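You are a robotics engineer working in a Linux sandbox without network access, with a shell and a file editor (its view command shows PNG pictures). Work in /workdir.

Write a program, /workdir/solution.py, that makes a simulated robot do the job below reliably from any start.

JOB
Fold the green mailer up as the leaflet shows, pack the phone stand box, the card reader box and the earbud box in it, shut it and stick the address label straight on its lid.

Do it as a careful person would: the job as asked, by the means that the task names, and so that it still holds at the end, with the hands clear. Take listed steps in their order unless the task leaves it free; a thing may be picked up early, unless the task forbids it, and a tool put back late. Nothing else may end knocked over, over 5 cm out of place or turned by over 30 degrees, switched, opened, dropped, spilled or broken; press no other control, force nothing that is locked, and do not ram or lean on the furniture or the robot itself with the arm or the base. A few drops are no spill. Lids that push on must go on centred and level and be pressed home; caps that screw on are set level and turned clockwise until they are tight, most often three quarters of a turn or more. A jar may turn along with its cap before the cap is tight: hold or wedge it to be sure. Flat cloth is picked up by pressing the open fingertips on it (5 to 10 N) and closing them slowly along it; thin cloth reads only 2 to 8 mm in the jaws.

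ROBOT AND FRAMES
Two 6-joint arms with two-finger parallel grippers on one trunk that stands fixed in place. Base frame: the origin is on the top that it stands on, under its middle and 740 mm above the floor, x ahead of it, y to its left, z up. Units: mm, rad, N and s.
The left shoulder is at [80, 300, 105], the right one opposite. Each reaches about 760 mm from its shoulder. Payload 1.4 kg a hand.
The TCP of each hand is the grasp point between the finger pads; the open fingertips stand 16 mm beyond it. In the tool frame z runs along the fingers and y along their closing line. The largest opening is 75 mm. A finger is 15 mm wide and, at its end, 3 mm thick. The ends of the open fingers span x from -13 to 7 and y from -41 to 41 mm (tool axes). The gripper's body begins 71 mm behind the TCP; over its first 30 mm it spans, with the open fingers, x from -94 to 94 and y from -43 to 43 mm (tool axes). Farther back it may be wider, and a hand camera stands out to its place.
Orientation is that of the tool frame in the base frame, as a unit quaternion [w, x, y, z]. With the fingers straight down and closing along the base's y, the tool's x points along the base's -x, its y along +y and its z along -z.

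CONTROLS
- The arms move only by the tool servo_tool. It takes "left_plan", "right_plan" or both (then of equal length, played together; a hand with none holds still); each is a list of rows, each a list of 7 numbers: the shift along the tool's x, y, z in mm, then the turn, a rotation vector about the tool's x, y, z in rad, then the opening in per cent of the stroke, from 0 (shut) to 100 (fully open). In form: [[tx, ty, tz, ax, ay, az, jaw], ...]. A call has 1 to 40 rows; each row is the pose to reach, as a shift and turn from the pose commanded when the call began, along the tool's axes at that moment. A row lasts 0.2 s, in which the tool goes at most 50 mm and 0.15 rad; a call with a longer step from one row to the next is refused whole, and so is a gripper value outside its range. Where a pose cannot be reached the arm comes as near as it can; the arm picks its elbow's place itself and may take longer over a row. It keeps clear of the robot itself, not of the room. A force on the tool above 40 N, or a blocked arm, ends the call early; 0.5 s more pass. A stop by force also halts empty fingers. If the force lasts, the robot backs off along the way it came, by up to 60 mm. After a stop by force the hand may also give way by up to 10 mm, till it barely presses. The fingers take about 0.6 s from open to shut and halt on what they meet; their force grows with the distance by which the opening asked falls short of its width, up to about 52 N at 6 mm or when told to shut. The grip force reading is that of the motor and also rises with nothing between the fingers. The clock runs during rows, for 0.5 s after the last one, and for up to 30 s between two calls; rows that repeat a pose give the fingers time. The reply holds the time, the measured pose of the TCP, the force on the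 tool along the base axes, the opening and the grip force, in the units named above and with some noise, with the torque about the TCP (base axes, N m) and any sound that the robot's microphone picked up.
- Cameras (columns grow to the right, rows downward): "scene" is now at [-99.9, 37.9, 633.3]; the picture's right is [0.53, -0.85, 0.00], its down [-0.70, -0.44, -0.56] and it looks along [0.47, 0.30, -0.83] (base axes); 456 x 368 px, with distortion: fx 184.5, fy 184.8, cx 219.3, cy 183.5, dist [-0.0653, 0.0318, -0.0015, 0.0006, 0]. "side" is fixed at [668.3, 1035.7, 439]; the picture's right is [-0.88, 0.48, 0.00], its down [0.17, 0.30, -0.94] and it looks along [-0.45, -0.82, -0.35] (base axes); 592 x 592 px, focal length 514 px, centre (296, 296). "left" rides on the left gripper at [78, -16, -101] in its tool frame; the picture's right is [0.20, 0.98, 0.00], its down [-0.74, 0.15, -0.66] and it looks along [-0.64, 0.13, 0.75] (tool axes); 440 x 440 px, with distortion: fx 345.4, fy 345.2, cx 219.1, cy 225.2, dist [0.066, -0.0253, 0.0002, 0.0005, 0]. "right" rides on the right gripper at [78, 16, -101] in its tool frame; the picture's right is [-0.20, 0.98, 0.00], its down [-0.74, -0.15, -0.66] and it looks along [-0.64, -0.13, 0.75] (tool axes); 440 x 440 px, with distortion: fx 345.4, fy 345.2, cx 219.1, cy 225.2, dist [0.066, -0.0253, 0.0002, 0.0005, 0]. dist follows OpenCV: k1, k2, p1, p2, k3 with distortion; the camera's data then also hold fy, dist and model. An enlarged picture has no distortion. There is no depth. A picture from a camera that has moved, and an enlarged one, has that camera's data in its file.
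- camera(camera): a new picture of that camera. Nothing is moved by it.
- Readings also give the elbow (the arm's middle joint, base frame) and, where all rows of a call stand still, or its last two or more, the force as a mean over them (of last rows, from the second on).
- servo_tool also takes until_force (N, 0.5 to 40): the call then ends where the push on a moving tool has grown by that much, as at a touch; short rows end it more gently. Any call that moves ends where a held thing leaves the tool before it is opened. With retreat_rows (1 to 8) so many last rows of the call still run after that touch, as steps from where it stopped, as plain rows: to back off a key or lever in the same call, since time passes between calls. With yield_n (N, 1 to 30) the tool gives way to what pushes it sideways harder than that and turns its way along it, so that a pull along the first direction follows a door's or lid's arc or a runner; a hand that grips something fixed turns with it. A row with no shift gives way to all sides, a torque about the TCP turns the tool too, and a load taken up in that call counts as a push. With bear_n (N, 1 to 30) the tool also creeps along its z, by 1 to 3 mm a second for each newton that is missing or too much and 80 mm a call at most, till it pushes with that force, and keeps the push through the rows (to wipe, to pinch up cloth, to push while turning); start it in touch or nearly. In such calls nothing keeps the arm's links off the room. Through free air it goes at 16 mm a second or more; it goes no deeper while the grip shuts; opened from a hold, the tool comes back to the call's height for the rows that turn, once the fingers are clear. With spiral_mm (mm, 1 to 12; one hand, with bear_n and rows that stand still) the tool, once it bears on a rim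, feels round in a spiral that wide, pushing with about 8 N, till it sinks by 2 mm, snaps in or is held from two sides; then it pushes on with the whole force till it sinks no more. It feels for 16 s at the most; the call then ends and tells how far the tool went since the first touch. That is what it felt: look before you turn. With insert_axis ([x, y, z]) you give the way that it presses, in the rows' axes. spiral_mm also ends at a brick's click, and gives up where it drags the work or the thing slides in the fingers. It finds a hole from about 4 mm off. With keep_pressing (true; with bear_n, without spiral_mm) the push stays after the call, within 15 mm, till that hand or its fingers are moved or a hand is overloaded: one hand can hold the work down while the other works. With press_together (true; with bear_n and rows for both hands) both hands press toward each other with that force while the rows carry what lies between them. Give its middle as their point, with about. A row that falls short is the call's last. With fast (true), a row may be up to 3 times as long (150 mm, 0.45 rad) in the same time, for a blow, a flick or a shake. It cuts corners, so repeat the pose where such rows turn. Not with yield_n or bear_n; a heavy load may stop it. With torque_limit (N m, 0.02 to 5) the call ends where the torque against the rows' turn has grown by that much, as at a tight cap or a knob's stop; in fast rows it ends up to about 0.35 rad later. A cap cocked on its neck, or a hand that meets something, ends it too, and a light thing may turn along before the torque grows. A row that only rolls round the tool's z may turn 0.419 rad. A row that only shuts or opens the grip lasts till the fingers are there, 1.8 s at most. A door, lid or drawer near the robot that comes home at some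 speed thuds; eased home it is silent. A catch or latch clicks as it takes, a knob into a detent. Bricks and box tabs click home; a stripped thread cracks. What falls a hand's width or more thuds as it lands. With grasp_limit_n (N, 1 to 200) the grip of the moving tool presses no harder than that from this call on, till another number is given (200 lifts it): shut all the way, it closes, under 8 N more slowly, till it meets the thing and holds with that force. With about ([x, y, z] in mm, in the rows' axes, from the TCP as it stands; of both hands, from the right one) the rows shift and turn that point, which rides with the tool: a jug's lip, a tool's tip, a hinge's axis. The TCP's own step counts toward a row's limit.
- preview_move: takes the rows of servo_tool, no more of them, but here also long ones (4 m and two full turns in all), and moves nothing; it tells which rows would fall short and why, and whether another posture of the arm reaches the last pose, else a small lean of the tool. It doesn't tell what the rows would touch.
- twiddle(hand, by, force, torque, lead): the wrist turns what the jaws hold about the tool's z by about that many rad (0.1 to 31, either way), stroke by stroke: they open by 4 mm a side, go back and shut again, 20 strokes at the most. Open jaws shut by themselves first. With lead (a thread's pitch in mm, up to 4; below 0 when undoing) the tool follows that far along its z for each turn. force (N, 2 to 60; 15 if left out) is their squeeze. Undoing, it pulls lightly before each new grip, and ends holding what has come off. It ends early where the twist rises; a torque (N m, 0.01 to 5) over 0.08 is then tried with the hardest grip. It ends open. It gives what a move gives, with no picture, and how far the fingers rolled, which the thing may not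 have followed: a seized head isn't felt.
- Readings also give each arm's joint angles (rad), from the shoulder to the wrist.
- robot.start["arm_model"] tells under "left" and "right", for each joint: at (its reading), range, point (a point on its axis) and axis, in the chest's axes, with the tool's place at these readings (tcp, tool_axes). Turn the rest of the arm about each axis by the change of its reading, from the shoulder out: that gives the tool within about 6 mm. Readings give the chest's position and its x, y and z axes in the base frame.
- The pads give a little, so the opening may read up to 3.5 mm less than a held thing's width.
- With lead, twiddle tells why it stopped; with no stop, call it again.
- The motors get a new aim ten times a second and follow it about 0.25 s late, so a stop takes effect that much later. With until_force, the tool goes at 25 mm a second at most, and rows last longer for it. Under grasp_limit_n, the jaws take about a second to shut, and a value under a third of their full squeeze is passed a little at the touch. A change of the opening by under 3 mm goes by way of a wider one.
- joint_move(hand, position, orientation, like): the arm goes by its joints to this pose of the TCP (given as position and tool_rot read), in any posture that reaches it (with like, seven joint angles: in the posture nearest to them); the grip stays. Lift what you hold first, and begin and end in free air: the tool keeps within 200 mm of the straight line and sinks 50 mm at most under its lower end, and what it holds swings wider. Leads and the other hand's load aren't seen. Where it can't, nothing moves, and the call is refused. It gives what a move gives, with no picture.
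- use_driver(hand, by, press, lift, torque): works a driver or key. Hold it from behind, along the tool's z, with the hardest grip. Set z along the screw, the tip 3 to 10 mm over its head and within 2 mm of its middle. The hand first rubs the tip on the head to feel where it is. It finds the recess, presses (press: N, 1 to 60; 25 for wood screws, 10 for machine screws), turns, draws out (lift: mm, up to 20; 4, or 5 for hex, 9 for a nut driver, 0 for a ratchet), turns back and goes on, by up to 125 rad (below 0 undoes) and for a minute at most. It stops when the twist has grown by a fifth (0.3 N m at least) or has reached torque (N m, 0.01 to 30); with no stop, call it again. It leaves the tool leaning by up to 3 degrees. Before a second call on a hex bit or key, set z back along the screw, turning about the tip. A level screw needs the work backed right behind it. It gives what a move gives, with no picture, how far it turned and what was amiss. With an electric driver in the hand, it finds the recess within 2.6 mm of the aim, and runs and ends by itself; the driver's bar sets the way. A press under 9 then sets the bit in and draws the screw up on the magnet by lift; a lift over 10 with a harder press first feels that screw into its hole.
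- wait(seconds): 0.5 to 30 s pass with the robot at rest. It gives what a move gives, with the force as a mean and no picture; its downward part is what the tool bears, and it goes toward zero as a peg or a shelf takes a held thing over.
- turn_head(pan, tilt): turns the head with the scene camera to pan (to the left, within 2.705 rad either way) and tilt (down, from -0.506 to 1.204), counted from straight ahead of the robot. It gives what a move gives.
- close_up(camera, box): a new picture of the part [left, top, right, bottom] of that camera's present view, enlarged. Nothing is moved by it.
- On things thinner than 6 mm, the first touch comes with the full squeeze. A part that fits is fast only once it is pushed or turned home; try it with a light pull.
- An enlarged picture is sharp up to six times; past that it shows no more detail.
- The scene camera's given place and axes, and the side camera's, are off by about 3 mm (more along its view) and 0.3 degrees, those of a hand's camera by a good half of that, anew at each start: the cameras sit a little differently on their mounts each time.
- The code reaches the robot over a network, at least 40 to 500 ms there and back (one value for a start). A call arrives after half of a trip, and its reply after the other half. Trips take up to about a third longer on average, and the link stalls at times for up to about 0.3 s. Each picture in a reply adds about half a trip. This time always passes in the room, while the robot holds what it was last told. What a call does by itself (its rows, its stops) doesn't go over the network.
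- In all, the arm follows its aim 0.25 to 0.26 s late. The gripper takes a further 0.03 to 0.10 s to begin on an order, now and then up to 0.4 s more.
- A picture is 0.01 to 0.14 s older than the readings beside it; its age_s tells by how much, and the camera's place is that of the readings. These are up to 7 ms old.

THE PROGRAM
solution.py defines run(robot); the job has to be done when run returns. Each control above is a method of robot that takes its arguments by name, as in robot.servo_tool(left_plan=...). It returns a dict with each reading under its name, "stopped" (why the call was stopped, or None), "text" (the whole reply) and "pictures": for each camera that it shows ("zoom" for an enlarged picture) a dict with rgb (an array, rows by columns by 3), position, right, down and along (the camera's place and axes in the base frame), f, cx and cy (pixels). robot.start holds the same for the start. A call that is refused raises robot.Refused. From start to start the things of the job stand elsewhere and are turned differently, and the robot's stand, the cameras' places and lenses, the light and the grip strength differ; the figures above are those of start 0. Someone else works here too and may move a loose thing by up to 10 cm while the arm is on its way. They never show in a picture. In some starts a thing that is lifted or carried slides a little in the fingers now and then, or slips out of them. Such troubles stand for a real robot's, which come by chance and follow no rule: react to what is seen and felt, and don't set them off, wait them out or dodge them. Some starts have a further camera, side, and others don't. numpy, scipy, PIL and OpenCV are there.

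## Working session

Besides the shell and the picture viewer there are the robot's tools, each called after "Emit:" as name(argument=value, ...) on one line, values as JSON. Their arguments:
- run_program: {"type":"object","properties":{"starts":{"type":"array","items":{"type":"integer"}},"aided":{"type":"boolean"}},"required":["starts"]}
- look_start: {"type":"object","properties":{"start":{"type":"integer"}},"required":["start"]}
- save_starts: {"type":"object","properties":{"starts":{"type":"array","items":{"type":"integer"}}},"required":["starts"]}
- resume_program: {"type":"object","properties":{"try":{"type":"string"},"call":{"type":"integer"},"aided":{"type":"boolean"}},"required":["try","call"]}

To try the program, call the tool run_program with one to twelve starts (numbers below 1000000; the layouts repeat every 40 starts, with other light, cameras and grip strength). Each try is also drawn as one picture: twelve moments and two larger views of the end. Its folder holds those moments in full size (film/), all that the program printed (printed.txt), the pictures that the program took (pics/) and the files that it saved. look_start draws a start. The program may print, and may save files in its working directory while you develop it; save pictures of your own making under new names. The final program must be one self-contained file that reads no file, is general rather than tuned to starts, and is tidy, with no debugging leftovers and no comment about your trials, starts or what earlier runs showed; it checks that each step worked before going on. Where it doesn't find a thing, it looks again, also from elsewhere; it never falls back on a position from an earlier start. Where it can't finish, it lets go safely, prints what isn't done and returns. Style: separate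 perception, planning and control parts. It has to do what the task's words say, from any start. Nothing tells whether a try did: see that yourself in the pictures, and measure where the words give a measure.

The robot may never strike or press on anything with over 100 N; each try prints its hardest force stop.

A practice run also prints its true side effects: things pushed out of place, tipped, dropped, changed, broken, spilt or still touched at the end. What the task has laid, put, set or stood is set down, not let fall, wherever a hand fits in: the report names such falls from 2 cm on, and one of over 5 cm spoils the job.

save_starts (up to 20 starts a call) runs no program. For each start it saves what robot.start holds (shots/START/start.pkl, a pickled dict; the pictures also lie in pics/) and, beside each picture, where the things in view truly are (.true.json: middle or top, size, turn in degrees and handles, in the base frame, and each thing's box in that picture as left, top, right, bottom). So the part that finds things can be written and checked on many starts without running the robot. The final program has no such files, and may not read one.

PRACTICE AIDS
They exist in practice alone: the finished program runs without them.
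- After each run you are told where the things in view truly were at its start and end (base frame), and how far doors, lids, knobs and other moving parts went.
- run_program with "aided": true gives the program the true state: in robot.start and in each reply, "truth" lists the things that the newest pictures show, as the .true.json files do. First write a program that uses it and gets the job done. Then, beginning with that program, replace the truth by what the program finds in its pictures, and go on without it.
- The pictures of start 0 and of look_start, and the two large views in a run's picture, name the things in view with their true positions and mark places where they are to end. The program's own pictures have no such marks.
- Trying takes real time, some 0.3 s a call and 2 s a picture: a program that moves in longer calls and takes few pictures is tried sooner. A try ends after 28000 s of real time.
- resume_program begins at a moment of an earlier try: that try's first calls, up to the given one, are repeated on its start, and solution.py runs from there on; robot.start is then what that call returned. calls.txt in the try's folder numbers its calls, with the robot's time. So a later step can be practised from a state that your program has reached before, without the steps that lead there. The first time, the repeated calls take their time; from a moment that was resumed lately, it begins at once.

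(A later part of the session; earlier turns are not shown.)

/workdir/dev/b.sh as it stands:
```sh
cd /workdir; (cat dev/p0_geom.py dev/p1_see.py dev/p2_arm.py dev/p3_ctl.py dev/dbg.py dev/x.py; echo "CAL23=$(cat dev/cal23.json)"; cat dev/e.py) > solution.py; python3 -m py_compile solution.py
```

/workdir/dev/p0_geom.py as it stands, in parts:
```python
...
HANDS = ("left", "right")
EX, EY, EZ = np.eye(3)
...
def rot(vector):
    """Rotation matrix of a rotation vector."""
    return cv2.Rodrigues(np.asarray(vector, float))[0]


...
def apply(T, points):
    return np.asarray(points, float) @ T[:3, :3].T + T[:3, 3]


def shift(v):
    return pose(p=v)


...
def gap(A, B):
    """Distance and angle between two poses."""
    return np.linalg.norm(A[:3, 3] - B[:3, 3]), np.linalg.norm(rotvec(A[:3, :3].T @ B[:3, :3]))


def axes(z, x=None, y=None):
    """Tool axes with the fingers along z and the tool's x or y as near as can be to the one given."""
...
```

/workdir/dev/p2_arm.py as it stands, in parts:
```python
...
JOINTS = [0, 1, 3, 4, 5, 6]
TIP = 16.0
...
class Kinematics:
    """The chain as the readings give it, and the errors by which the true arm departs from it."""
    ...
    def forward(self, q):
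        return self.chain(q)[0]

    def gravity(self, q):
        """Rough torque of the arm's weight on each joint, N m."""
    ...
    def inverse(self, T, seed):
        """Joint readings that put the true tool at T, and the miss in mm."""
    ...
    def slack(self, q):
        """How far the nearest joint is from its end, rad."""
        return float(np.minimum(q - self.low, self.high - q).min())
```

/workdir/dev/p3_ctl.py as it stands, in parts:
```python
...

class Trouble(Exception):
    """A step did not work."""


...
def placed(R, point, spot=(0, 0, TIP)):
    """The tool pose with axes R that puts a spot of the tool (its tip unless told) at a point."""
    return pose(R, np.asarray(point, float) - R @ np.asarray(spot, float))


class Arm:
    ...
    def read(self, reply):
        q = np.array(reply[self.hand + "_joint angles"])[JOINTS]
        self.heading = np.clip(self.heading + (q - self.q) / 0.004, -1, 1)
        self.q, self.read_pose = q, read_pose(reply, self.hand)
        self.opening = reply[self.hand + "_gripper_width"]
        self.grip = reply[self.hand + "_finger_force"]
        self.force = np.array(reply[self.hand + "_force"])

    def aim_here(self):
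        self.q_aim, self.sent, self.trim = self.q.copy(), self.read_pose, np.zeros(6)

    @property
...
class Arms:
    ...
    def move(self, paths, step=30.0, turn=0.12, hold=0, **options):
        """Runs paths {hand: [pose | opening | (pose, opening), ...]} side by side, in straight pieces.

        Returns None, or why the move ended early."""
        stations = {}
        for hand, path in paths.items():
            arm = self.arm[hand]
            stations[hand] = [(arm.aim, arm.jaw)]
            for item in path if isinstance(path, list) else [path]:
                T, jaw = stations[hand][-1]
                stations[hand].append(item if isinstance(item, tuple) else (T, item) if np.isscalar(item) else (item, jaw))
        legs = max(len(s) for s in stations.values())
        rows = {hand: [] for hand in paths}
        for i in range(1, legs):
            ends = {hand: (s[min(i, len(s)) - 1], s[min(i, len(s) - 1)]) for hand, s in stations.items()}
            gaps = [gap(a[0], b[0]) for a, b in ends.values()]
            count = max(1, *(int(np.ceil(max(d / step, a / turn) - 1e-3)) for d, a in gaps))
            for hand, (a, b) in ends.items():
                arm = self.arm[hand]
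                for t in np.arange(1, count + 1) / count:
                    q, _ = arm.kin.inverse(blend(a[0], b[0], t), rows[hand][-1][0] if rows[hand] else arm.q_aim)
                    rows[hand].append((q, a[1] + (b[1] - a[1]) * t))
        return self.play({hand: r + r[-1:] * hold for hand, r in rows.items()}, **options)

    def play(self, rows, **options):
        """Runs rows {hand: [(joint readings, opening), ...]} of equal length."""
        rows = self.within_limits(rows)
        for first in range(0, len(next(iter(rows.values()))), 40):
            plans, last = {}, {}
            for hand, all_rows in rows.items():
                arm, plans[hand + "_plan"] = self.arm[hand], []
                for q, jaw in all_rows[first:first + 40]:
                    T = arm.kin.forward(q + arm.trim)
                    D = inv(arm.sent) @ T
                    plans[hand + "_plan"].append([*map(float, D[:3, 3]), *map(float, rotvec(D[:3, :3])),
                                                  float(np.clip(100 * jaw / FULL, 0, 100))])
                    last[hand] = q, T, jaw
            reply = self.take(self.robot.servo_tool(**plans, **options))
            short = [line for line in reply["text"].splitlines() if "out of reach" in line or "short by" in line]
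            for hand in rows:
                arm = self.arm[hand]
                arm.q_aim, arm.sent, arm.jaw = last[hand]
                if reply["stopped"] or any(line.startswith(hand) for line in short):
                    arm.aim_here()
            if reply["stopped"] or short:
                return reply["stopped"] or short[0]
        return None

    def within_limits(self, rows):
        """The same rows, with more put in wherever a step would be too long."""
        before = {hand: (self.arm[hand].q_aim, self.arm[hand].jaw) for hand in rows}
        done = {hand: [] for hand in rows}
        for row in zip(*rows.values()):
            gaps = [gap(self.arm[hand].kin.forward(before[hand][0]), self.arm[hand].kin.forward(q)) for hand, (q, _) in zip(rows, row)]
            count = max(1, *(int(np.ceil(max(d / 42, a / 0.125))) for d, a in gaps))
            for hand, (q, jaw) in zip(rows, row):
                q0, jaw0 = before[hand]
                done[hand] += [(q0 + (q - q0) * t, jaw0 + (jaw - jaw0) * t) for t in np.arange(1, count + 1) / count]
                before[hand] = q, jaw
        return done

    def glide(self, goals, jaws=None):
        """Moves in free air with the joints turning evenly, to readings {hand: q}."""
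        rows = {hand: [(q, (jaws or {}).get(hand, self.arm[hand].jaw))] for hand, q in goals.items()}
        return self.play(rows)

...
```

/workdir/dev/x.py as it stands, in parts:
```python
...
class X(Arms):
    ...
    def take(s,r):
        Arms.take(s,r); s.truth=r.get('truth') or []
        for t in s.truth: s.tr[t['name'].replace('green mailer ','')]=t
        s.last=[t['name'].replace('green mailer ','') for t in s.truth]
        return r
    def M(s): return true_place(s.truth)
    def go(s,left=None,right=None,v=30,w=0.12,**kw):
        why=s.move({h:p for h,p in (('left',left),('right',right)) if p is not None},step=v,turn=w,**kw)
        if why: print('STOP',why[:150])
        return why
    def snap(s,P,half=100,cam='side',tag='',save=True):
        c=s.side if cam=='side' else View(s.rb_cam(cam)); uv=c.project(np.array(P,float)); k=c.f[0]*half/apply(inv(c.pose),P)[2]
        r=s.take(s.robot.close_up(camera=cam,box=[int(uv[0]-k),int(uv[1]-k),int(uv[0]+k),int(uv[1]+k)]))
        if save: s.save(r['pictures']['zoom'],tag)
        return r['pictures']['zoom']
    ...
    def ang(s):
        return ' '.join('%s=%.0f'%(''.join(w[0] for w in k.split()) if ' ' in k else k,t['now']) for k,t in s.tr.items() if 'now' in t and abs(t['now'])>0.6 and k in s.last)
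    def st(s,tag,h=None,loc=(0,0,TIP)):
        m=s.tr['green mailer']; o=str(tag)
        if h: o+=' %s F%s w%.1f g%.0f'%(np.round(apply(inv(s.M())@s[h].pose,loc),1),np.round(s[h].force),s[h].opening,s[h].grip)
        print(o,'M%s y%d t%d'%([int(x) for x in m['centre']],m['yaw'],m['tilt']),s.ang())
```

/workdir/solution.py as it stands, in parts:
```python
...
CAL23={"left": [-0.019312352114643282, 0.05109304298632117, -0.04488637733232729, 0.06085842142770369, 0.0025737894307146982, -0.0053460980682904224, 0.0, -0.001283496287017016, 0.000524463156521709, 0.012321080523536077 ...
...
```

Emit:
resume_program(try="014_start23", call=19, aided=true)

```text
start 23: the program ran to its end; ended at 58 s after 10 calls; force stops 0; side effects: order is still touched; picture: runs/018_start23/film.png
truly, at the start (base frame, mm): green mailer middle [259.0, 95.0, 2.0], turned 86.0 degrees; phone stand box middle [284.0, -264.0, 9.0], turned 64.0 degrees; green mailer inside top [255.0, 95.0, 3.0], turned 86.0 degrees; card reader box middle [3.0, -109.0, 9.0], turned 95.0 degrees; earbud box middle [328.0, -152.0, 10.0], turned -24.0 degrees; address label middle [266.0, 519.0, 75.0], turned 106.0 degrees; green mailer right front ear middle [360.0, 216.0, 2.0], turned to -0.0 degrees (shut 90.0, open 0.0); green mailer right inner wall middle [272.0, 301.0, 2.0], turned to 0.0 degrees (shut 90.0, open 0.0); green mailer right wall top middle [270.0, 266.0, 2.0], turned to 0.0 degrees (shut 90.0, open 0.0); green mailer right outer wall middle [268.0, 230.0, 2.0], turned to 0.0 degrees (shut 90.0, open 0.0); green mailer front wall middle [352.0, 89.0, 2.0], turned to 0.0 degrees (shut 90.0, open 0.0); green mailer right back ear middle [175.0, 228.0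, 2.0], turned to 0.0 degrees (shut 90.0, open 0.0); green mailer left inner wall middle [246.0, -112.0, 2.0], turned to 0.0 degrees (shut 90.0, open 0.0); label feeder middle [230.0, 509.0, 38.0], turned 106.0 degrees; green mailer left front ear middle [343.0, -38.0, 2.0], turned to -0.0 degrees (shut 90.0, open 0.0); green mailer left wall top middle [248.0, -77.0, 2.0], turned to 0.0 degrees (shut 90.0, open 0.0)
truly, at the end (base frame, mm): green mailer middle [257.0, 98.0, 2.0], turned 86.0 degrees; phone stand box middle [284.0, -264.0, 9.0], turned 64.0 degrees; green mailer inside top [253.0, 99.0, 3.0], turned 86.0 degrees; card reader box middle [3.0, -109.0, 9.0], turned 95.0 degrees; earbud box middle [328.0, -152.0, 10.0], turned -24.0 degrees; address label middle [266.0, 519.0, 75.0], turned 106.0 degrees; green mailer front wall middle [350.0, 92.0, 6.0], turned to 7.5 degrees (shut 90.0, open 0.0); green mailer left outer wall middle [247.0, -37.0, 2.0], turned to 0.1 degrees (shut 90.0, open 0.0); green mailer back wall middle [163.0, 105.0, 2.0], turned to 0.0 degrees (shut 90.0, open 0.0); green mailer left back ear middle [156.0, -22.0, 2.0], turned to 0.0 degrees (shut 90.0, open 0.0); green mailer right front ear middle [358.0, 219.0, 6.0], turned to 0.0 degrees (shut 90.0, open 0.0); green mailer left wall top middle [245.0, -73.0, 2.0], turned to -0.0 degrees (shut 90.0, open 0.0); green mailer left front ear middle [340.0, -35.0, 6.0], turned to -0.0 degrees (shut 90.0, open 0.0); green mailer left inner wall middle [242.0, -108.0, 2.0], turned to -0.0 degrees (shut 90.0, open 0.0); green mailer right outer wall middle [267.0, 234.0, 2.0], turned to 0.0 degrees (shut 90.0, open 0.0); green mailer left lid wing middle [62.0, -4.0, 2.0], turned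 to 0.0 degrees (shut 90.0, open 0.0)
truly, parts that move: green mailer right front ear turns from 90 (shut) to 0 (open) degrees: -0 at the start, -0 to -0 on the way, 0 at the end; green mailer right inner wall turns from 90 (shut) to 0 (open) degrees: 0 at the start, 0 to 0 on the way, -0 at the end; green mailer right wall top turns from 90 (shut) to 0 (open) degrees: 0 at the start, 0 to 0 on the way, -0 at the end; green mailer right outer wall turns from 90 (shut) to 0 (open) degrees: 0 at the start, 0 to 0 on the way, 0 at the end; green mailer front wall turns from 90 (shut) to 0 (open) degrees: 0 at the start, 0 to 7.5 on the way, 7.5 at the end; green mailer right back ear turns from 90 (shut) to 0 (open) degrees: 0 at the start, 0 to 0 on the way, 0 at the end; green mailer left inner wall turns from 90 (shut) to 0 (open) degrees: 0 at the start, 0 to 0 on the way, -0 at the end; green mailer left front ear turns from 90 (shut) to 0 (open) degrees: -0 at the start, -0 to -0 on the way, -0 at the end
held [-31.3 -52.6   2.8] F[ 0. -2.  7.] w0.2 g42 M[257, 98, 2] y86 t0 fw=6
in [125.7  47.8  -0.8] F[ 8. -1.  9.] w0.7 g0 M[257, 98, 2] y86 t0 fw=6
45 [107.   50.8  33.7] F[ 7. -2. -0.] w0.8 g0 M[257, 98, 2] y86 t0 fw=8
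```

```bash
cd /workdir
cat dev/t4.py | head -50; python3 - <<'EOF'
import pickle,numpy as np
L,TR,am=pickle.load(open('/workdir/runs/012_start23/sysid.pkl','rb'))
print(len(L)); 
from collections import Counter
print(Counter((l[0],l[4]) for l in L))
print(L[5][1]); print({k:v for k,v in L[5][2].items() if k!='text' and k!='truth'} if isinstance(L[5][2],dict) else L[5][2])
EOF
```

```text
for f in ('p0_geom','p1_see','dbg'): exec(open(f'/workdir/dev/{f}.py').read())
L,TR,am=pickle.load(open('/workdir/runs/012_start23/sysid.pkl','rb'))
ims=[];out=[];k=0
for i,(h,cmd,r,p,kind) in enumerate(L):
    if kind!='small': k+=1; M=true_place(TR[k])
    if p is None: continue
    v=View(p); poses=panel_poses(M,{}); tcp=np.array(r[h+'_position'])
    model=lambda x:([shift(x[:3])@turn_about(tcp,x[3:])@v.pose],poses)
    t=time.time()
    try: x,cov,sc=fit_edges([v],model,[6,6,6,.06,.06,.06],reaches=(20,14,14,9,6,4,2.5,2,2))
    except Exception as e: print(i,e); continue
    met=sum(a for a,b in sc.values()); so=sum(b for a,b in sc.values())
    if kind!='small' and k%2: print(i,h,M[:2,3],x[:3],np.degrees(x[3:]),np.sqrt(np.diag(cov))[:3],met,so,'%.2fs'%(time.time()-t))
    out.append((i,h,r,x,cov,met,so,M,cmd))
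    if kind!='small' and k%4==0: ims.append(draw(v,model(x)[0][0],poses))
montage(ims[:8],4); pickle.dump(out,open('/workdir/dev/fits.pkl','wb'))
208
Counter({('left', 'small'): 78, ('right', 'small'): 78, ('left', 'big'): 21, ('right', 'big'): 21, ('left', 'jm'): 5, ('right', 'jm'): 5})
[[-4.96985179e-01 -8.62094528e-01 -9.89886702e-02  3.64530417e+02]
 [-7.49114645e-01  4.83811213e-01 -4.52497468e-01  1.76334006e+02]
 [ 4.37987420e-01 -1.50730673e-01 -8.86254639e-01  8.94722321e+01]
 [ 0.00000000e+00  0.00000000e+00  0.00000000e+00  1.00000000e+00]]
{'stopped': None, 'time_s': 14.0, 'left_position': [365.8, 176.8, 89.0], 'left_tool_rot': [-0.153, -0.477, 0.848, -0.175], 'left_force': [-3.6, -0.9, -0.6], 'left_mean force': [-5.35, -0.79, -0.93], 'left_moment': [0.08, -0.05, 0.05], 'left_gripper_width': 74.8, 'left_finger_force': 0.1, 'left_joint angles': [0.047, 0.328, 0.0, 1.735, 1.159, 1.108, 1.054], 'left_elbow': [163.4, 296.9, 357.0], 'right_position': [278.8, -479.8, 109.9], 'right_tool_rot': [-0.005, 0.386, 0.923, 0.0], 'right_force': [2.2, -3.0, 0.1], 'right_mean force': [2.26, -2.17, 0.41], 'right_moment': [0.04, 0.05, 0.06], 'right_gripper_width': 75.3, 'right_finger_force': 0.1, 'right_joint angles': [-0.7, 0.218, 0.0, 1.644, 1.288, 1.574, 0.093], 'right_elbow': [120.9, -351.1, 361.9], "left joints allow a turn about the tool's z of": [3.316, -0.873], 'chest position': [0.1, -0.3, 105.0], 'chest axes': [[1.0, 0.0, 0.0], [0.0, 1.0, 0.0], [0.0, 0.0, 1.0]], 'head pan, tilt': [0.298, 1.201]}
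```

```bash
cd /workdir; cat > dev/t7.py <<'EOF'
for f in ('p0_geom','p1_see','p2_arm','p3_ctl','dbg'): exec(open(f'/workdir/dev/{f}.py').read())
L,TR,am=pickle.load(open('/workdir/runs/012_start23/sysid.pkl','rb'))
for h in HANDS:
    K=Kinematics(am[h],np.array([0,0,105.])); prev=None; D=[]
    for (hh,cmd,r,p,kind) in L:
        if hh!=h: continue
        q=np.array(r[h+'_joint angles'])[JOINTS]; qc,miss=K.inverse(cmd,q)
        if prev is not None and miss<1 and kind!='jm': D.append((qc-q,qc-prev[1],q-prev[0],K.gravity(q),kind=='small'))
        prev=q,qc
    E=np.array([d[0] for d in D]); DC=np.array([d[1] for d in D]); DQ=np.array([d[2] for d in D]); G=np.array([d[3] for d in D]); S=np.array([d[4] for d in D])
    for j in range(6):
        mv=np.abs(DQ[:,j])>0.003
        A=np.column_stack([np.sign(DQ[mv,j]),np.ones(mv.sum()),G[mv,j]]); x=np.linalg.lstsq(A,E[mv,j],rcond=None)[0]
        print(h,j,'n',mv.sum(),'lag,bias,grav (mrad)',x*1e3,'res',np.std(E[mv,j]-A@x)*1e3,'raw sd',E[:,j].std()*1e3,'max',np.abs(E[:,j]).max()*1e3, 'lag big/small',[round(np.mean(E[mv&k,j]*np.sign(DQ[mv&k,j]))*1e3,1) for k in (~S,S)])
    if h=='left':
        for d in D[:24]: print(np.round(d[1]*1e3).astype(int),np.round(d[0]*1e3).astype(int))
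EOF
python3 dev/t7.py
```

```text
left 0 n 91 lag,bias,grav (mrad) [ 0.56 -0.4   0.  ] res 1.7921863163474057 raw sd 1.908980198561918 max 5.314981489985882 lag big/small [np.float64(0.3), np.float64(0.6)]
left 1 n 91 lag,bias,grav (mrad) [ 3.52  2.43 -0.28] res 3.722847755632602 raw sd 5.12086617476771 max 20.139582237477427 lag big/small [np.float64(2.5), np.float64(3.9)]
left 2 n 94 lag,bias,grav (mrad) [ 2.07  2.07 -0.45] res 3.362260307893484 raw sd 3.971989961882105 max 9.681270475899506 lag big/small [np.float64(1.8), np.float64(2.2)]
left 3 n 82 lag,bias,grav (mrad) [ 5.36 -2.09  0.62] res 9.451084241851728 raw sd 10.447499901358348 max 63.36285623112836 lag big/small [np.float64(5.6), np.float64(5.2)]
left 4 n 89 lag,bias,grav (mrad) [6.08 0.2  5.36] res 11.171018127860536 raw sd 12.31839532864311 max 55.898125028749135 lag big/small [np.float64(5.3), np.float64(6.2)]
left 5 n 85 lag,bias,grav (mrad) [ 7.32  0.93 15.87] res 4.3551525284361885 raw sd 8.126365477237448 max 26.983544163190707 lag big/small [np.float64(7.6), np.float64(7.1)]
[-13  20 -25  19 -15   9] [ -3   1  -6   9 -12   2]
[-28  22   3 -24 -43 -21] [  0   1  -2 -14 -11  -5]
[-67 -18 -12  38 -60 -42] [ -2  -2  -2   9 -10  -5]
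[ 121  854 -786  569  -50 1463] [ -1   6  -4   9 -12   5]
[-36  58 -81 122  -5 -78] [ -2   2   0   6 -11  -6]
[ 11  22 -11  -7  24 -41] [ 2  1  0 -2  7 -9]
[ -6  13 -10  12 -17 -40] [ 1  4 -2  7 -8 -6]
[ 1366  -283   231  -603  1003 -1119] [  1   0   1 -12   9 -10]
[ 20  20 -27  14  12  30] [0 3 0 4 7 8]
[ 28 -11 -21  49  18  56] [ 1 -7  2  2 11  7]
[  6 -15  35 -23  34  15] [ 1 -1 -1 -6 10 10]
[-905   98  -93  491 -219 -553] [-1 -1 -1  5 10 -7]
[-16  -7 -17  29 -44   6] [ -5  -2  -4   6 -14  -1]
[  3  26 -53  60  -2  12] [-1  5 -6  8 -9  7]
[-18 -66  71 -49 -56 -18] [-1 -2 -1 -4 -8 -7]
[ 138   -5  -54 -131 -187 -242] [  1   0   1 -11  -6  -6]
[-30  -3  -4  21 -74 -18] [-3  0 -6 10 -9 -5]
[ 12  -2  29 -10  22   8] [ 2 -2  4 -1 10  1]
[ 13 -21 -42 110 -18 -30] [ 1 -3 -5  8 -3 -5]
[ 333  150   32 -202 -304 1019] [  0  -1   4 -10  -9  13]
[ 19  17 -18   1  23  25] [ 1  5 -6 -2  7  9]
[ -3 -52  68 -32 -21 -35] [ -4  -7   4 -10 -12 -10]
[ -7  -2  -2  15 -17 -17] [-1  0 -5  8 -6 -8]
[   3  -33  120 -142    9   65] [  1 -10   7 -16  -1  10]
right 0 n 85 lag,bias,grav (mrad) [ 0.71 -0.41  0.  ] res 4.886606708424847 raw sd 4.82732090376328 max 18.819297994307593 lag big/small [np.float64(-1.6), np.float64(1.5)]
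right 1 n 82 lag,bias,grav (mrad) [  7.2  -17.12   4.35] res 22.55465583059803 raw sd 25.129726404410068 max 81.44759217977371 lag big/small [np.float64(-0.8), np.float64(12.3)]
right 2 n 92 lag,bias,grav (mrad) [ 15.13 406.1  -80.55] res 66.11156945159745 raw sd 73.43861924500084 max 219.930622218649 lag big/small [np.float64(-24.3), np.float64(29.7)]
right 3 n 82 lag,bias,grav (mrad) [27.34  3.36 45.14] res 65.45517658192908 raw sd 70.05146290767708 max 190.1257572210522 lag big/small [np.float64(17.5), np.float64(32.7)]
right 4 n 84 lag,bias,grav (mrad) [6.37 4.13 6.61] res 11.00762630715645 raw sd 13.161279840535752 max 38.81297081492718 lag big/small [np.float64(3.8), np.float64(6.9)]
right 5 n 82 lag,bias,grav (mrad) [ 5.93 -1.76 92.85] res 4.789638531231847 raw sd 7.656920472569759 max 22.893048220580802 lag big/small [np.float64(8.0), np.float64(5.3)]
```

```bash
cd /workdir; cat > dev/e.py <<'EOF'
def run(robot):
    c=X(robot,CAL23,23); rng=np.random.default_rng(0); L=[]
    def rec(kind): L.append((kind,{h:(c[h].q_aim.copy(),c[h].trim.copy(),c[h].q.copy(),c[h].force.copy()) for h in HANDS}))
    for k in range(8):
        base={}
        for h,s in (('left',1),('right',-1)):
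            while True:
                a=rng.uniform(-0.8,0.5)*s; r=rng.uniform(220,480); d=np.array([np.cos(a),np.sin(a),0])
                R=axes(-EZ+d*rng.uniform(0,0.9)+np.cross(EZ,d)*rng.uniform(-.5,.5),x=rot(EZ*rng.uniform(-1.5,1.5))@-d)
                T=placed(R,np.array([60,300*s,90])+d*r); q,miss=c[h].kin.inverse(T,c[h].kin.rest)
                if miss<1 and c[h].kin.slack(q)>0.2 and T[1,3]*s>130: break
            base[h]=(T,q)
        c.glide({h:base[h][1] for h in HANDS}); rec('big')
        for i in range(22):
            rows={}
            amp=[0.004,0.012,0.04][i%3]; n=[1,2,5][i%3]
            for h in HANDS:
                q0=c[h].q_aim; q1=q0+rng.normal(0,amp,6)*[1,1,1,1.5,1.5,1.5]+(base[h][1]-q0)*0.3*(i%3==2)
                rows[h]=[(q0+(q1-q0)*t,75) for t in np.arange(1,n+1)/n]
            c.play(rows); rec('small')
            if i%7==3:
                c.take(robot.wait(seconds=1)); rec('wait')
            if i%7==5:
                c.play({h:[(c[h].q_aim,75)]*4 for h in HANDS}); rec('hold')
    pickle.dump((L,{h:c[h].kin.__dict__ for h in HANDS}),open('fric.pkl','wb'))
EOF
sh dev/b.sh
```

```text
(no output)
```

Emit:
run_program(starts=[23,0], aided=true)

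```text
start 23: the program crashed; ended at 151 s after 117 calls; force stops 0; side effects: none; picture: runs/019_start23/film.png
truly, at the start (base frame, mm): green mailer middle [259.0, 95.0, 2.0], turned 86.0 degrees; phone stand box middle [284.0, -264.0, 9.0], turned 64.0 degrees; green mailer inside top [255.0, 95.0, 3.0], turned 86.0 degrees; card reader box middle [3.0, -109.0, 9.0], turned 95.0 degrees; earbud box middle [328.0, -152.0, 10.0], turned -24.0 degrees; address label middle [266.0, 519.0, 75.0], turned 106.0 degrees; green mailer right front ear middle [360.0, 216.0, 2.0], turned to -0.0 degrees (shut 90.0, open 0.0); green mailer right inner wall middle [272.0, 301.0, 2.0], turned to 0.0 degrees (shut 90.0, open 0.0); green mailer right wall top middle [270.0, 266.0, 2.0], turned to 0.0 degrees (shut 90.0, open 0.0); green mailer right outer wall middle [268.0, 230.0, 2.0], turned to 0.0 degrees (shut 90.0, open 0.0); green mailer front wall middle [352.0, 89.0, 2.0], turned to 0.0 degrees (shut 90.0, open 0.0); green mailer right back ear middle [175.0, 228.0, 2.0], turned to 0.0 degrees (shut 90.0, open 0.0); green mailer left inner wall middle [246.0, -112.0, 2.0], turned to 0.0 degrees (shut 90.0, open 0.0); label feeder middle [230.0, 509.0, 38.0], turned 106.0 degrees; green mailer left front ear middle [343.0, -38.0, 2.0], turned to -0.0 degrees (shut 90.0, open 0.0); green mailer left wall top middle [248.0, -77.0, 2.0], turned to 0.0 degrees (shut 90.0, open 0.0)
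truly, at the end (base frame, mm): green mailer middle [259.0, 95.0, 2.0], turned 86.0 degrees; phone stand box middle [284.0, -264.0, 9.0], turned 64.0 degrees; green mailer inside top [255.0, 95.0, 3.0], turned 86.0 degrees; card reader box middle [3.0, -109.0, 9.0], turned 95.0 degrees; earbud box middle [328.0, -152.0, 10.0], turned -24.0 degrees; address label middle [266.0, 519.0, 75.0], turned 106.0 degrees; green mailer right front ear middle [360.0, 216.0, 2.0], turned to -0.0 degrees (shut 90.0, open 0.0); green mailer right inner wall middle [272.0, 301.0, 2.0], turned to 0.0 degrees (shut 90.0, open 0.0); green mailer right wall top middle [270.0, 266.0, 2.0], turned to 0.0 degrees (shut 90.0, open 0.0); green mailer right outer wall middle [268.0, 230.0, 2.0], turned to 0.0 degrees (shut 90.0, open 0.0); label feeder middle [230.0, 509.0, 38.0], turned 106.0 degrees; green mailer front wall middle [352.0, 89.0, 2.0], turned to 0.0 degrees (shut 90.0, open 0.0); green mailer left inner wall middle [246.0, -112.0, 2.0], turned to 0.0 degrees (shut 90.0, open 0.0); green mailer right back ear middle [175.0, 228.0, 2.0], turned to 0.0 degrees (shut 90.0, open 0.0); green mailer left wall top middle [248.0, -77.0, 2.0], turned to 0.0 degrees (shut 90.0, open 0.0); green mailer left front ear middle [343.0, -38.0, 2.0], turned to -0.0 degrees (shut 90.0, open 0.0)
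truly, parts that move: green mailer right front ear turns from 90 (shut) to 0 (open) degrees: -0 at the start, -0 to -0 on the way, -0 at the end; green mailer right inner wall turns from 90 (shut) to 0 (open) degrees: 0 at the start, 0 to 0 on the way, 0 at the end; green mailer right wall top turns from 90 (shut) to 0 (open) degrees: 0 at the start, 0 to 0 on the way, 0 at the end; green mailer right outer wall turns from 90 (shut) to 0 (open) degrees: 0 at the start, 0 to 0 on the way, 0 at the end; green mailer front wall turns from 90 (shut) to 0 (open) degrees: 0 at the start, 0 to 0 on the way, 0 at the end; green mailer right back ear turns from 90 (shut) to 0 (open) degrees: 0 at the start, 0 to 0 on the way, 0 at the end; green mailer left inner wall turns from 90 (shut) to 0 (open) degrees: 0 at the start, 0 to 0 on the way, 0 at the end; green mailer left front ear turns from 90 (shut) to 0 (open) degrees: -0 at the start, -0 to -0 on the way, -0 at the end
Traceback (most recent call last):
  File "solution.py", line 649, in run
    c.glide({h:base[h][1] for h in HANDS}); rec('big')
    ~~~~~~~^^^^^^^^^^^^^^^^^^^^^^^^^^^^^^^
  File "solution.py", line 556, in glide
    return self.play(rows)
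           ~~~~~~~~~^^^^^^
  File "solution.py", line 529, in play
    reply = self.take(self.robot.servo_tool(**plans, **options))
                      ~~~~~~~~~~~~~~~~~~~~~^^^^^^^^^^^^^^^^^^^^
Refused: row 1 steps farther than a row can; nothing moved

start 0: the program crashed; ended at 176 s after 117 calls; force stops 0; side effects: none; picture: runs/019_start0/film.png
truly, at the start (base frame, mm): green mailer middle [305.0, 333.0, 2.0], turned 73.0 degrees; phone stand box middle [251.0, -45.0, 9.0], turned 80.0 degrees; green mailer inside top [301.0, 335.0, 3.0], turned 73.0 degrees; card reader box middle [118.0, 27.0, 9.0], turned 21.0 degrees; earbud box middle [341.0, -77.0, 10.0], turned 153.0 degrees; address label middle [181.0, 617.0, 75.0], turned 76.0 degrees; green mailer front wall middle [394.0, 306.0, 2.0], turned to 0.0 degrees (shut 90.0, open 0.0); green mailer left front ear middle [356.0, 184.0, 2.0], turned to -0.0 degrees (shut 90.0, open 0.0); green mailer right front ear middle [431.0, 428.0, 2.0], turned to -0.0 degrees (shut 90.0, open 0.0); green mailer left outer wall middle [265.0, 203.0, 2.0], turned to 0.0 degrees (shut 90.0, open 0.0); green mailer right outer wall middle [345.0, 463.0, 2.0], turned to 0.0 degrees (shut 90.0, open 0.0); green mailer left wall top middle [254.0, 169.0, 2.0], turned to 0.0 degrees (shut 90.0, open 0.0); green mailer back wall middle [215.0, 361.0, 2.0], turned to -0.0 degrees (shut 90.0, open 0.0); green mailer right wall top middle [355.0, 498.0, 2.0], turned to 0.0 degrees (shut 90.0, open 0.0); green mailer left inner wall middle [244.0, 135.0, 2.0], turned to 0.0 degrees (shut 90.0, open 0.0); green mailer left back ear middle [179.0, 239.0, 2.0], turned to 0.0 degrees (shut 90.0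, open 0.0)
truly, at the end (base frame, mm): green mailer middle [305.0, 333.0, 2.0], turned 73.0 degrees; phone stand box middle [251.0, -45.0, 9.0], turned 80.0 degrees; green mailer inside top [301.0, 335.0, 3.0], turned 73.0 degrees; card reader box middle [118.0, 27.0, 9.0], turned 21.0 degrees; earbud box middle [341.0, -77.0, 10.0], turned 153.0 degrees; address label middle [181.0, 617.0, 75.0], turned 76.0 degrees; green mailer right front ear middle [431.0, 428.0, 2.0], turned to -0.0 degrees (shut 90.0, open 0.0); green mailer front wall middle [394.0, 306.0, 2.0], turned to 0.0 degrees (shut 90.0, open 0.0); green mailer right outer wall middle [345.0, 463.0, 2.0], turned to 0.0 degrees (shut 90.0, open 0.0); green mailer right wall top middle [355.0, 498.0, 2.0], turned to 0.0 degrees (shut 90.0, open 0.0); green mailer right inner wall middle [365.0, 531.0, 2.0], turned to 0.0 degrees (shut 90.0, open 0.0); green mailer left front ear middle [356.0, 184.0, 2.0], turned to -0.0 degrees (shut 90.0, open 0.0); green mailer right back ear middle [253.0, 482.0, 2.0], turned to 0.0 degrees (shut 90.0, open 0.0); green mailer back wall middle [215.0, 361.0, 2.0], turned to -0.0 degrees (shut 90.0, open 0.0); green mailer left outer wall middle [265.0, 203.0, 2.0], turned to 0.0 degrees (shut 90.0, open 0.0); green mailer left wall top middle [254.0, 169.0, 2.0], turned to 0.0 degrees (shut 90.0, open 0.0)
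truly, parts that move: green mailer front wall turns from 90 (shut) to 0 (open) degrees: 0 at the start, 0 to 0 on the way, 0 at the end; green mailer left front ear turns from 90 (shut) to 0 (open) degrees: -0 at the start, -0 to -0 on the way, -0 at the end; green mailer right front ear turns from 90 (shut) to 0 (open) degrees: -0 at the start, -0 to -0 on the way, -0 at the end; green mailer left outer wall turns from 90 (shut) to 0 (open) degrees: 0 at the start, 0 to 0 on the way, 0 at the end; green mailer right outer wall turns from 90 (shut) to 0 (open) degrees: 0 at the start, 0 to 0 on the way, 0 at the end; green mailer left wall top turns from 90 (shut) to 0 (open) degrees: 0 at the start, 0 to 0 on the way, 0 at the end; green mailer back wall turns from 90 (shut) to 0 (open) degrees: -0 at the start, -0 to -0 on the way, -0 at the end; green mailer right wall top turns from 90 (shut) to 0 (open) degrees: 0 at the start, 0 to 0 on the way, 0 at the end
Traceback (most recent call last):
  File "solution.py", line 649, in run
    c.glide({h:base[h][1] for h in HANDS}); rec('big')
    ~~~~~~~^^^^^^^^^^^^^^^^^^^^^^^^^^^^^^^
  File "solution.py", line 556, in glide
    return self.play(rows)
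           ~~~~~~~~~^^^^^^
  File "solution.py", line 529, in play
    reply = self.take(self.robot.servo_tool(**plans, **options))
                      ~~~~~~~~~~~~~~~~~~~~~^^^^^^^^^^^^^^^^^^^^
Refused: row 1 steps farther than a row can; nothing moved
```

```bash
ls /workdir/runs
```

```text
004_start0
005_start0
006_start0
007_start23
008_start23
009_start23
010_start23
011_start23
012_start23
013_start23
014_start23
015_start23
016_start23
017_start23
018_start23
019_start0
019_start23
```

```bash
cd /workdir; ls -l --time-style=full-iso runs/019_start0 runs/019_start23 | cut -c20-; python3 - <<'EOF'
import re
s=open('/workdir/dev/p3_ctl.py').read()
a=s.index('    def within_limits'); b=s.index('    def glide')
s=s[:a]+'''    def within_limits(self, rows):
        """The same rows, with more put in wherever a step would be too long."""
        def fill(a, b):
            gaps = [gap(self.arm[hand].kin.forward(a[hand][0]), self.arm[hand].kin.forward(b[hand][0])) for hand in rows]
            share = max(*(max(d / 42, angle / 0.125) for d, angle in gaps), *(np.abs(a[h][0] - b[h][0]).max() / 0.2 for h in rows))
            if share <= 1:
                return [b]
            count = int(np.ceil(share))
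            parts = [{h: tuple(u + (v - u) * i / count for u, v in zip(a[h], b[h])) for h in rows} for i in range(count + 1)]
            return [row for pair in zip(parts, parts[1:]) for row in fill(*pair)]

        done = [{hand: (self.arm[hand].q_aim, self.arm[hand].jaw) for hand in rows}]
        for row in zip(*rows.values()):
            done += fill(done[-1], dict(zip(rows, row)))
        return {hand: [row[hand] for row in done[1:]] for hand in rows}

'''+s[b:]
open('/workdir/dev/p3_ctl.py','w').write(s)
EOF
sh dev/b.sh
```

```text
agent    2417 1970-01-01 00:00:00.000000000 +0000 calls.txt
agent    4096 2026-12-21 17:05:21.350489192 +0000 film
agent 1426123 1970-01-01 00:00:00.000000000 +0000 film.png
agent    4096 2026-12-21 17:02:28.255787565 +0000 pics
agent     905 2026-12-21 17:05:11.526489192 +0000 printed.txt
agent   32086 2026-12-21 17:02:27.512556975 +0000 solution.py



agent    2404 1970-01-01 00:00:00.000000000 +0000 calls.txt
agent    4096 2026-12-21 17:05:01.638489192 +0000 film
agent 1353197 1970-01-01 00:00:00.000000000 +0000 film.png
agent    4096 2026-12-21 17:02:27.574489192 +0000 pics
agent     905 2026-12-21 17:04:52.658489192 +0000 printed.txt
agent   32086 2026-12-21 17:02:26.893733112 +0000 solution.py
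```

Emit:
run_program(starts=[23], aided=true)

```text
start 23: the program ran to its end; ended at 309 s after 233 calls; force stops 0; side effects: none; picture: runs/020_start23/film.png
truly, at the start (base frame, mm): green mailer middle [259.0, 95.0, 2.0], turned 86.0 degrees; phone stand box middle [284.0, -264.0, 9.0], turned 64.0 degrees; green mailer inside top [255.0, 95.0, 3.0], turned 86.0 degrees; card reader box middle [3.0, -109.0, 9.0], turned 95.0 degrees; earbud box middle [328.0, -152.0, 10.0], turned -24.0 degrees; address label middle [266.0, 519.0, 75.0], turned 106.0 degrees; green mailer right front ear middle [360.0, 216.0, 2.0], turned to -0.0 degrees (shut 90.0, open 0.0); green mailer right inner wall middle [272.0, 301.0, 2.0], turned to 0.0 degrees (shut 90.0, open 0.0); green mailer right wall top middle [270.0, 266.0, 2.0], turned to 0.0 degrees (shut 90.0, open 0.0); green mailer right outer wall middle [268.0, 230.0, 2.0], turned to 0.0 degrees (shut 90.0, open 0.0); green mailer front wall middle [352.0, 89.0, 2.0], turned to 0.0 degrees (shut 90.0, open 0.0); green mailer right back ear middle [175.0, 228.0, 2.0], turned to 0.0 degrees (shut 90.0, open 0.0); green mailer left inner wall middle [246.0, -112.0, 2.0], turned to 0.0 degrees (shut 90.0, open 0.0); label feeder middle [230.0, 509.0, 38.0], turned 106.0 degrees; green mailer left front ear middle [343.0, -38.0, 2.0], turned to -0.0 degrees (shut 90.0, open 0.0); green mailer left wall top middle [248.0, -77.0, 2.0], turned to 0.0 degrees (shut 90.0, open 0.0)
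truly, at the end (base frame, mm): green mailer middle [259.0, 94.0, 2.0], turned 86.0 degrees; phone stand box middle [284.0, -264.0, 9.0], turned 64.0 degrees; green mailer inside top [255.0, 95.0, 3.0], turned 86.0 degrees; card reader box middle [3.0, -109.0, 9.0], turned 95.0 degrees; earbud box middle [328.0, -152.0, 10.0], turned -24.0 degrees; address label middle [266.0, 519.0, 75.0], turned 106.0 degrees; green mailer right front ear middle [359.0, 215.0, 2.0], turned to -0.0 degrees (shut 90.0, open 0.0); green mailer left inner wall middle [245.0, -112.0, 2.0], turned to -0.0 degrees (shut 90.0, open 0.0); green mailer right wall top middle [270.0, 266.0, 2.0], turned to -0.0 degrees (shut 90.0, open 0.0); green mailer right inner wall middle [272.0, 301.0, 2.0], turned to -0.0 degrees (shut 90.0, open 0.0); green mailer right outer wall middle [267.0, 230.0, 2.0], turned to 0.0 degrees (shut 90.0, open 0.0); green mailer left wall top middle [248.0, -77.0, 2.0], turned to -0.0 degrees (shut 90.0, open 0.0); green mailer front wall middle [352.0, 88.0, 2.0], turned to -0.0 degrees (shut 90.0, open 0.0); green mailer left outer wall middle [250.0, -41.0, 2.0], turned to 0.0 degrees (shut 90.0, open 0.0); green mailer left front ear middle [343.0, -39.0, 2.0], turned to -0.0 degrees (shut 90.0, open 0.0); green mailer left back ear middle [158.0, -27.0, 2.0], turned to 0.0 degrees (shut 90.0, open 0.0)
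truly, parts that move: green mailer right front ear turns from 90 (shut) to 0 (open) degrees: -0 at the start, -0 to -0 on the way, -0 at the end; green mailer right inner wall turns from 90 (shut) to 0 (open) degrees: 0 at the start, 0 to 0 on the way, -0 at the end; green mailer right wall top turns from 90 (shut) to 0 (open) degrees: 0 at the start, 0 to 0 on the way, -0 at the end; green mailer right outer wall turns from 90 (shut) to 0 (open) degrees: 0 at the start, 0 to 0 on the way, 0 at the end; green mailer front wall turns from 90 (shut) to 0 (open) degrees: 0 at the start, 0 to 0 on the way, -0 at the end; green mailer right back ear turns from 90 (shut) to 0 (open) degrees: 0 at the start, 0 to 0 on the way, 0 at the end; green mailer left inner wall turns from 90 (shut) to 0 (open) degrees: 0 at the start, 0 to 0 on the way, -0 at the end; green mailer left front ear turns from 90 (shut) to 0 (open) degrees: -0 at the start, -0 to -0 on the way, -0 at the end
```

```bash
cd /workdir; cat > dev/t8.py <<'EOF'
for f in ('p0_geom','p1_see','p2_arm','p3_ctl','dbg'): exec(open(f'/workdir/dev/{f}.py').read())
L,KD=pickle.load(open('/workdir/runs/020_start23/fric.pkl','rb'))
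img=np.full((2*260,6*260,3),255,np.uint8)
for hi,h in enumerate(HANDS):
    K=Kinematics.__new__(Kinematics); K.__dict__=KD[h]
    kind=np.array([l[0] for l in L]); A=np.array([l[1][h][0] for l in L]); Q=np.array([l[1][h][2] for l in L])
    E=(A-Q)[1:]; dA=np.diff(A,axis=0); dQ=np.diff(Q,axis=0); kind=kind[1:]; Ep=(A-Q)[:-1]
    tip=lambda q: apply(K.forward(q),(0,0,16))
    err=np.array([np.linalg.norm(tip(a)-tip(q)) for a,q in zip(A[1:],Q[1:])])
    print(h,{k:np.round([np.sqrt((err[kind==k]**2).mean()),err[kind==k].max()],1) for k in set(kind)})
    for j in range(6):
        want=(dA+Ep)[:,j]
        for w,e,k in zip(want,E[:,j],kind):
            cv2.circle(img,(int(j*260+130+np.clip(w*1e3*2,-125,125)),int(hi*260+130-np.clip(e*1e3*4,-125,125))),2,{'small':(0,0,0),'big':(0,160,0),'wait':(255,0,0),'hold':(0,0,255)}[k],-1)
        cv2.line(img,(j*260,hi*260+130),(j*260+255,hi*260+130),(180,180,180)); cv2.line(img,(j*260+130,hi*260),(j*260+130,hi*260+255),(180,180,180))
        for t in (-20,-10,10,20): cv2.line(img,(j*260+125,hi*260+130-4*t),(j*260+135,hi*260+130-4*t),(0,0,0))
cv2.imwrite('m.png',img)
EOF
python3 dev/t8.py
```

```text
left {np.str_('wait'): array([2.7, 4.6]), np.str_('hold'): array([2.5, 3.7]), np.str_('big'): array([5.3, 7.7]), np.str_('small'): array([3.2, 7.4])}
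right {np.str_('wait'): array([2.8, 4.5]), np.str_('hold'): array([2.8, 4.8]), np.str_('big'): array([4.3, 5.7]), np.str_('small'): array([3.3, 5.7])}
```

View /workdir/m.png

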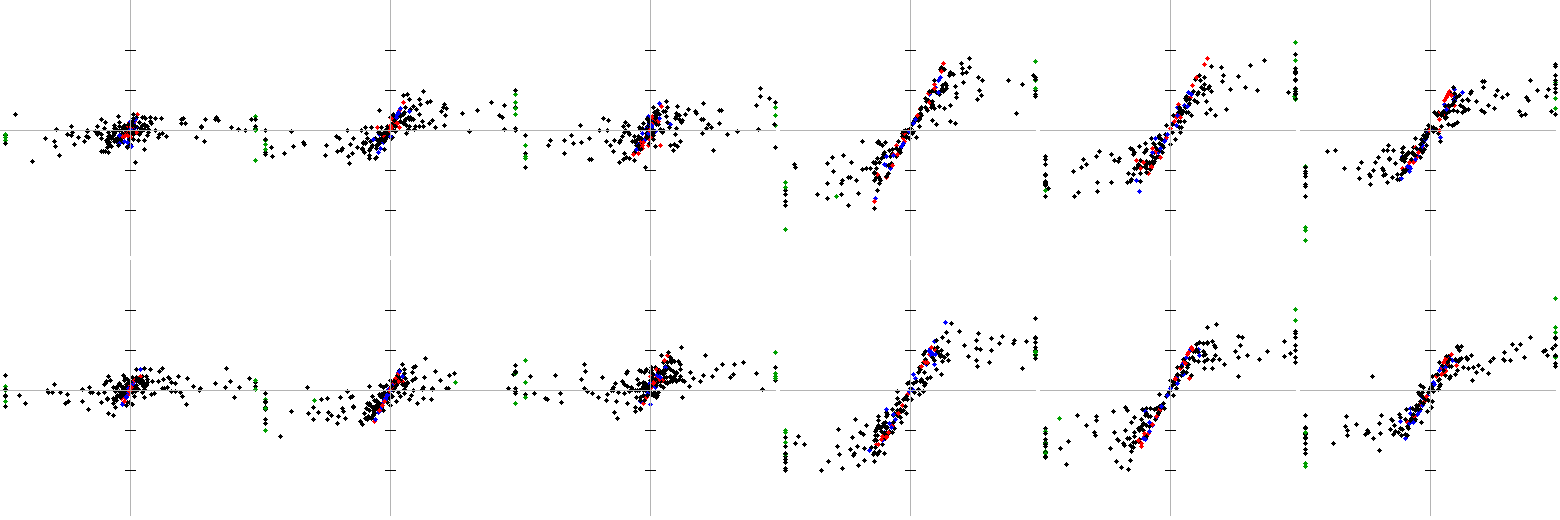

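```bash
cd /workdir; cat > dev/t8.py <<'EOF'
for f in ('p0_geom','p1_see','p2_arm','p3_ctl','dbg'): exec(open(f'/workdir/dev/{f}.py').read())
L,KD=pickle.load(open('/workdir/runs/020_start23/fric.pkl','rb'))
for hi,h in enumerate(HANDS):
    K=Kinematics.__new__(Kinematics); K.__dict__=KD[h]
    kind=np.array([l[0] for l in L]); A=np.array([l[1][h][0] for l in L]); Q=np.array([l[1][h][2] for l in L])
    G=np.array([K.gravity(q) for q in Q])[1:]; grp=np.cumsum(kind=='big')[1:]
    E=(A-Q)[1:]; dA=np.diff(A,axis=0); dQ=np.diff(Q,axis=0); kind=kind[1:]; Ep=(A-Q)[:-1]
    for j in range(6):
        m=(np.abs(dQ[:,j])>0.004)&(kind=='small'); s=np.sign(dQ[m,j])
        X=np.column_stack([s,np.ones(m.sum()),G[m,j],np.clip(dQ[m,j],-.1,.1)]); x=np.linalg.lstsq(X,E[m,j],rcond=None)[0]; r=E[m,j]-X@x
        gm=np.array([r[grp[m]==g].mean() for g in grp[m]])
        print(h,j,m.sum(),x*1e3,'res %.1f within group %.1f'%(r.std()*1e3,(r-gm).std()*1e3), 'lag by group',np.round([1e3*np.mean((E[m,j]*s)[grp[m]==g]) for g in range(1,9)]))
    w=kind!='small'; w&=kind!='big'; print('motion in wait/hold',np.abs(dQ[w]).mean(0)*1e3)
EOF
python3 dev/t8.py
```

```text
left 0 121 [ 0.43 -0.64  0.   18.42] res 2.2 within group 2.2 lag by group [2. 1. 1. 1. 0. 1. 0. 1.]
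left 1 99 [ 3.07 -0.13  0.03 11.35] res 2.5 within group 2.4 lag by group [3. 2. 4. 4. 1. 5. 3. 4.]
left 2 107 [ 0.95 -3.94  0.61 31.57] res 3.5 within group 3.0 lag by group [-0.  2.  2.  1.  3.  1.  3.  2.]
left 3 105 [ 8.73  0.45 -1.01 54.08] res 4.2 within group 3.9 lag by group [ 7. 11.  7. 12. 12.  7. 11. 10.]
left 4 110 [ 7.15  0.29 -3.54 61.8 ] res 4.0 within group 3.7 lag by group [10. 10. 11. 10.  5. 10.  8.  8.]
left 5 116 [ 5.85 -0.94  2.14 70.82] res 3.0 within group 2.8 lag by group [7. 8. 8. 8. 6. 8. 7. 8.]
motion in wait/hold [0.92 0.9  1.29 1.33 1.31 1.56]
right 0 113 [0.77 0.36 0.   1.16] res 2.1 within group 1.9 lag by group [1. 1. 0. 0. 1. 0. 1. 0.]
right 1 100 [ 2.63 -1.37 -0.04  9.41] res 2.6 within group 2.4 lag by group [2. 3. 4. 3. 4. 3. 4. 1.]
right 2 108 [ 1.02  8.38 -1.13 11.52] res 2.7 within group 2.6 lag by group [ 1. -1.  1.  2.  2.  1.  1.  1.]
right 3 110 [ 8.16 -2.83  0.98 77.48] res 4.3 within group 4.1 lag by group [11. 11.  9. 11.  9. 11. 10.  9.]
right 4 105 [ 9.04 -0.8  -5.25 34.69] res 3.1 within group 3.0 lag by group [ 8. 10. 10.  7. 11. 11. 11. 13.]
right 5 104 [ 5.82 -1.14 47.8  66.89] res 3.4 within group 3.3 lag by group [8. 8. 8. 8. 5. 9. 9. 6.]
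motion in wait/hold [0.29 0.27 0.81 1.15 0.92 1.38]
```

```bash
cd /workdir; python3 - <<'EOF'
s=open('/workdir/dev/p3_ctl.py').read()
s=s.replace('''        self.q_aim, self.sent, self.trim = self.q.copy(), self.read_pose, np.zeros(6)
''','''        self.q_aim, self.sent = self.q.copy(), self.read_pose
        self.trim, self.drive = np.zeros(6), np.zeros(6)
''')
s=s.replace('''                    T = arm.kin.forward(q + arm.trim)
''','''                    arm.drive = np.clip(arm.drive + (q - arm.q_aim) / 0.003, -1, 1)
                    arm.q_aim, arm.jaw = q, jaw
                    T = arm.kin.forward(np.clip(q + arm.trim + LAG * arm.drive, arm.kin.low, arm.kin.high))
''')
s=s.replace("last[hand] = q, T, jaw","last[hand] = T").replace("arm.q_aim, arm.sent, arm.jaw = last[hand]","arm.sent = last[hand]")
s=s.replace("max(d / 42, angle / 0.125)","max(d / 38, angle / 0.105)")
s=s.replace('''class Trouble(Exception):''','''LAG = np.array([0.7, 3.0, 1.5, 10, 9.5, 8]) * 1e-3  # by how much friction keeps each turning joint behind its aim


class Trouble(Exception):''')
s=s.replace('''        stations = {}
        for hand, path in paths.items():
            arm = self.arm[hand]
''','''        stations = {}
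        for hand, path in paths.items():
            arm = self.arm[hand]
            arm.trim *= 0.5
''')
open('/workdir/dev/p3_ctl.py','w').write(s)
EOF
cat > dev/e.py <<'EOF'
def run(robot):
    c=X(robot,CAL23,23); c.snap([350,90,0],60,save=False); M=c.M(); Xa,Ya,Za=M[:3,:3].T
    p=lambda *a: apply(M,a)
    R=axes(-Za-0.04*Xa,y=Xa); li=(0,-39,16)
    T=placed(R,p(50,50,20),li); c.go(left=(T,75),hold=1)
    c.go(left=placed(R,p(50,50,-3),li),v=6,hold=1)
    c.go(left=0,hold=5,grasp_limit_n=8); c.st('sq','left',li)
    for a in [10,20,30,40]:
        Ra=rot(-Ya*np.radians(a))@R
        if c.go(left=placed(Ra,p(52,50,-3),(0,-c['left'].opening/2-1.5,16)),w=0.04): break
    c.st(a,'left',(0,c['left'].opening/2,16))
    c.go(left=75,hold=2); c.go(left=placed(Ra,p(40,50,80),li)); c.st('rel')
    R=axes(-Za-0.2*Xa-0.1*Ya,x=-Xa); e=(7,0,16)
    c.go(left=[(placed(R,p(100,50,90),e),0),placed(R,p(140,50,60),e)])
    Rr=axes([0.0,0.5,-1],x=[-1,0,0])
    c.go(right=(placed(Rr,p(-30,-50,40)),0)); c.go(right=placed(Rr,p(-30,-50,8)),hold=2); c.go(right=placed(Rr,p(-30,-50,-4)),v=4); c.st('held','right'); M=c.M()
    def at(a,a0=0):
        ov=min(65*np.sin(np.radians(a0))-2,20); a=np.radians(a)
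        if a<1.4: return placed(R,p(61.5+65*np.cos(a)-0.2*ov-7*np.cos(a),50,min(65*np.sin(a)-ov,45)),e)
        return placed(R,p(61.5+45*np.cos(a)+1.5*np.sin(a),50,1.5+45*np.sin(a)-1.5*np.cos(a)),e)
    for amax,hold in [(45,0),(70,0),(90,0),(90,15),(110,0),(130,0),(150,0),(175,0),(175,15)]:
        a0=c.tr['front wall']['now']; M=c.M()
        T0=shift(Xa*18)@at(a0,a0); c.go(left=[shift(Za*40)@T0,T0],hold=1)
        c.go(left=at(a0,a0),v=4,hold=1)
        if amax<60: c.st('in','left',e)
        pts=[at(a,a0) for a in np.linspace(a0,amax,9)]
        c.go(left=pts,v=8,hold=2)
        if hold: c.take(robot.wait(seconds=hold))
        c.st(amax,'left',e)
        if c.tr['front wall']['now']<amax-25: break
        back=[at(a,a0) for a in np.linspace(amax,min(amax,75),4)]
        c.go(left=back+[shift(Xa*70-Za*15)@back[-1]],v=15); c.st('  rel'); c.take(robot.wait(seconds=10)); print('  10s',c.ang())
    c.snap(p(60,0,30),140)
EOF
sh dev/b.sh
```

```text
(no output)
```

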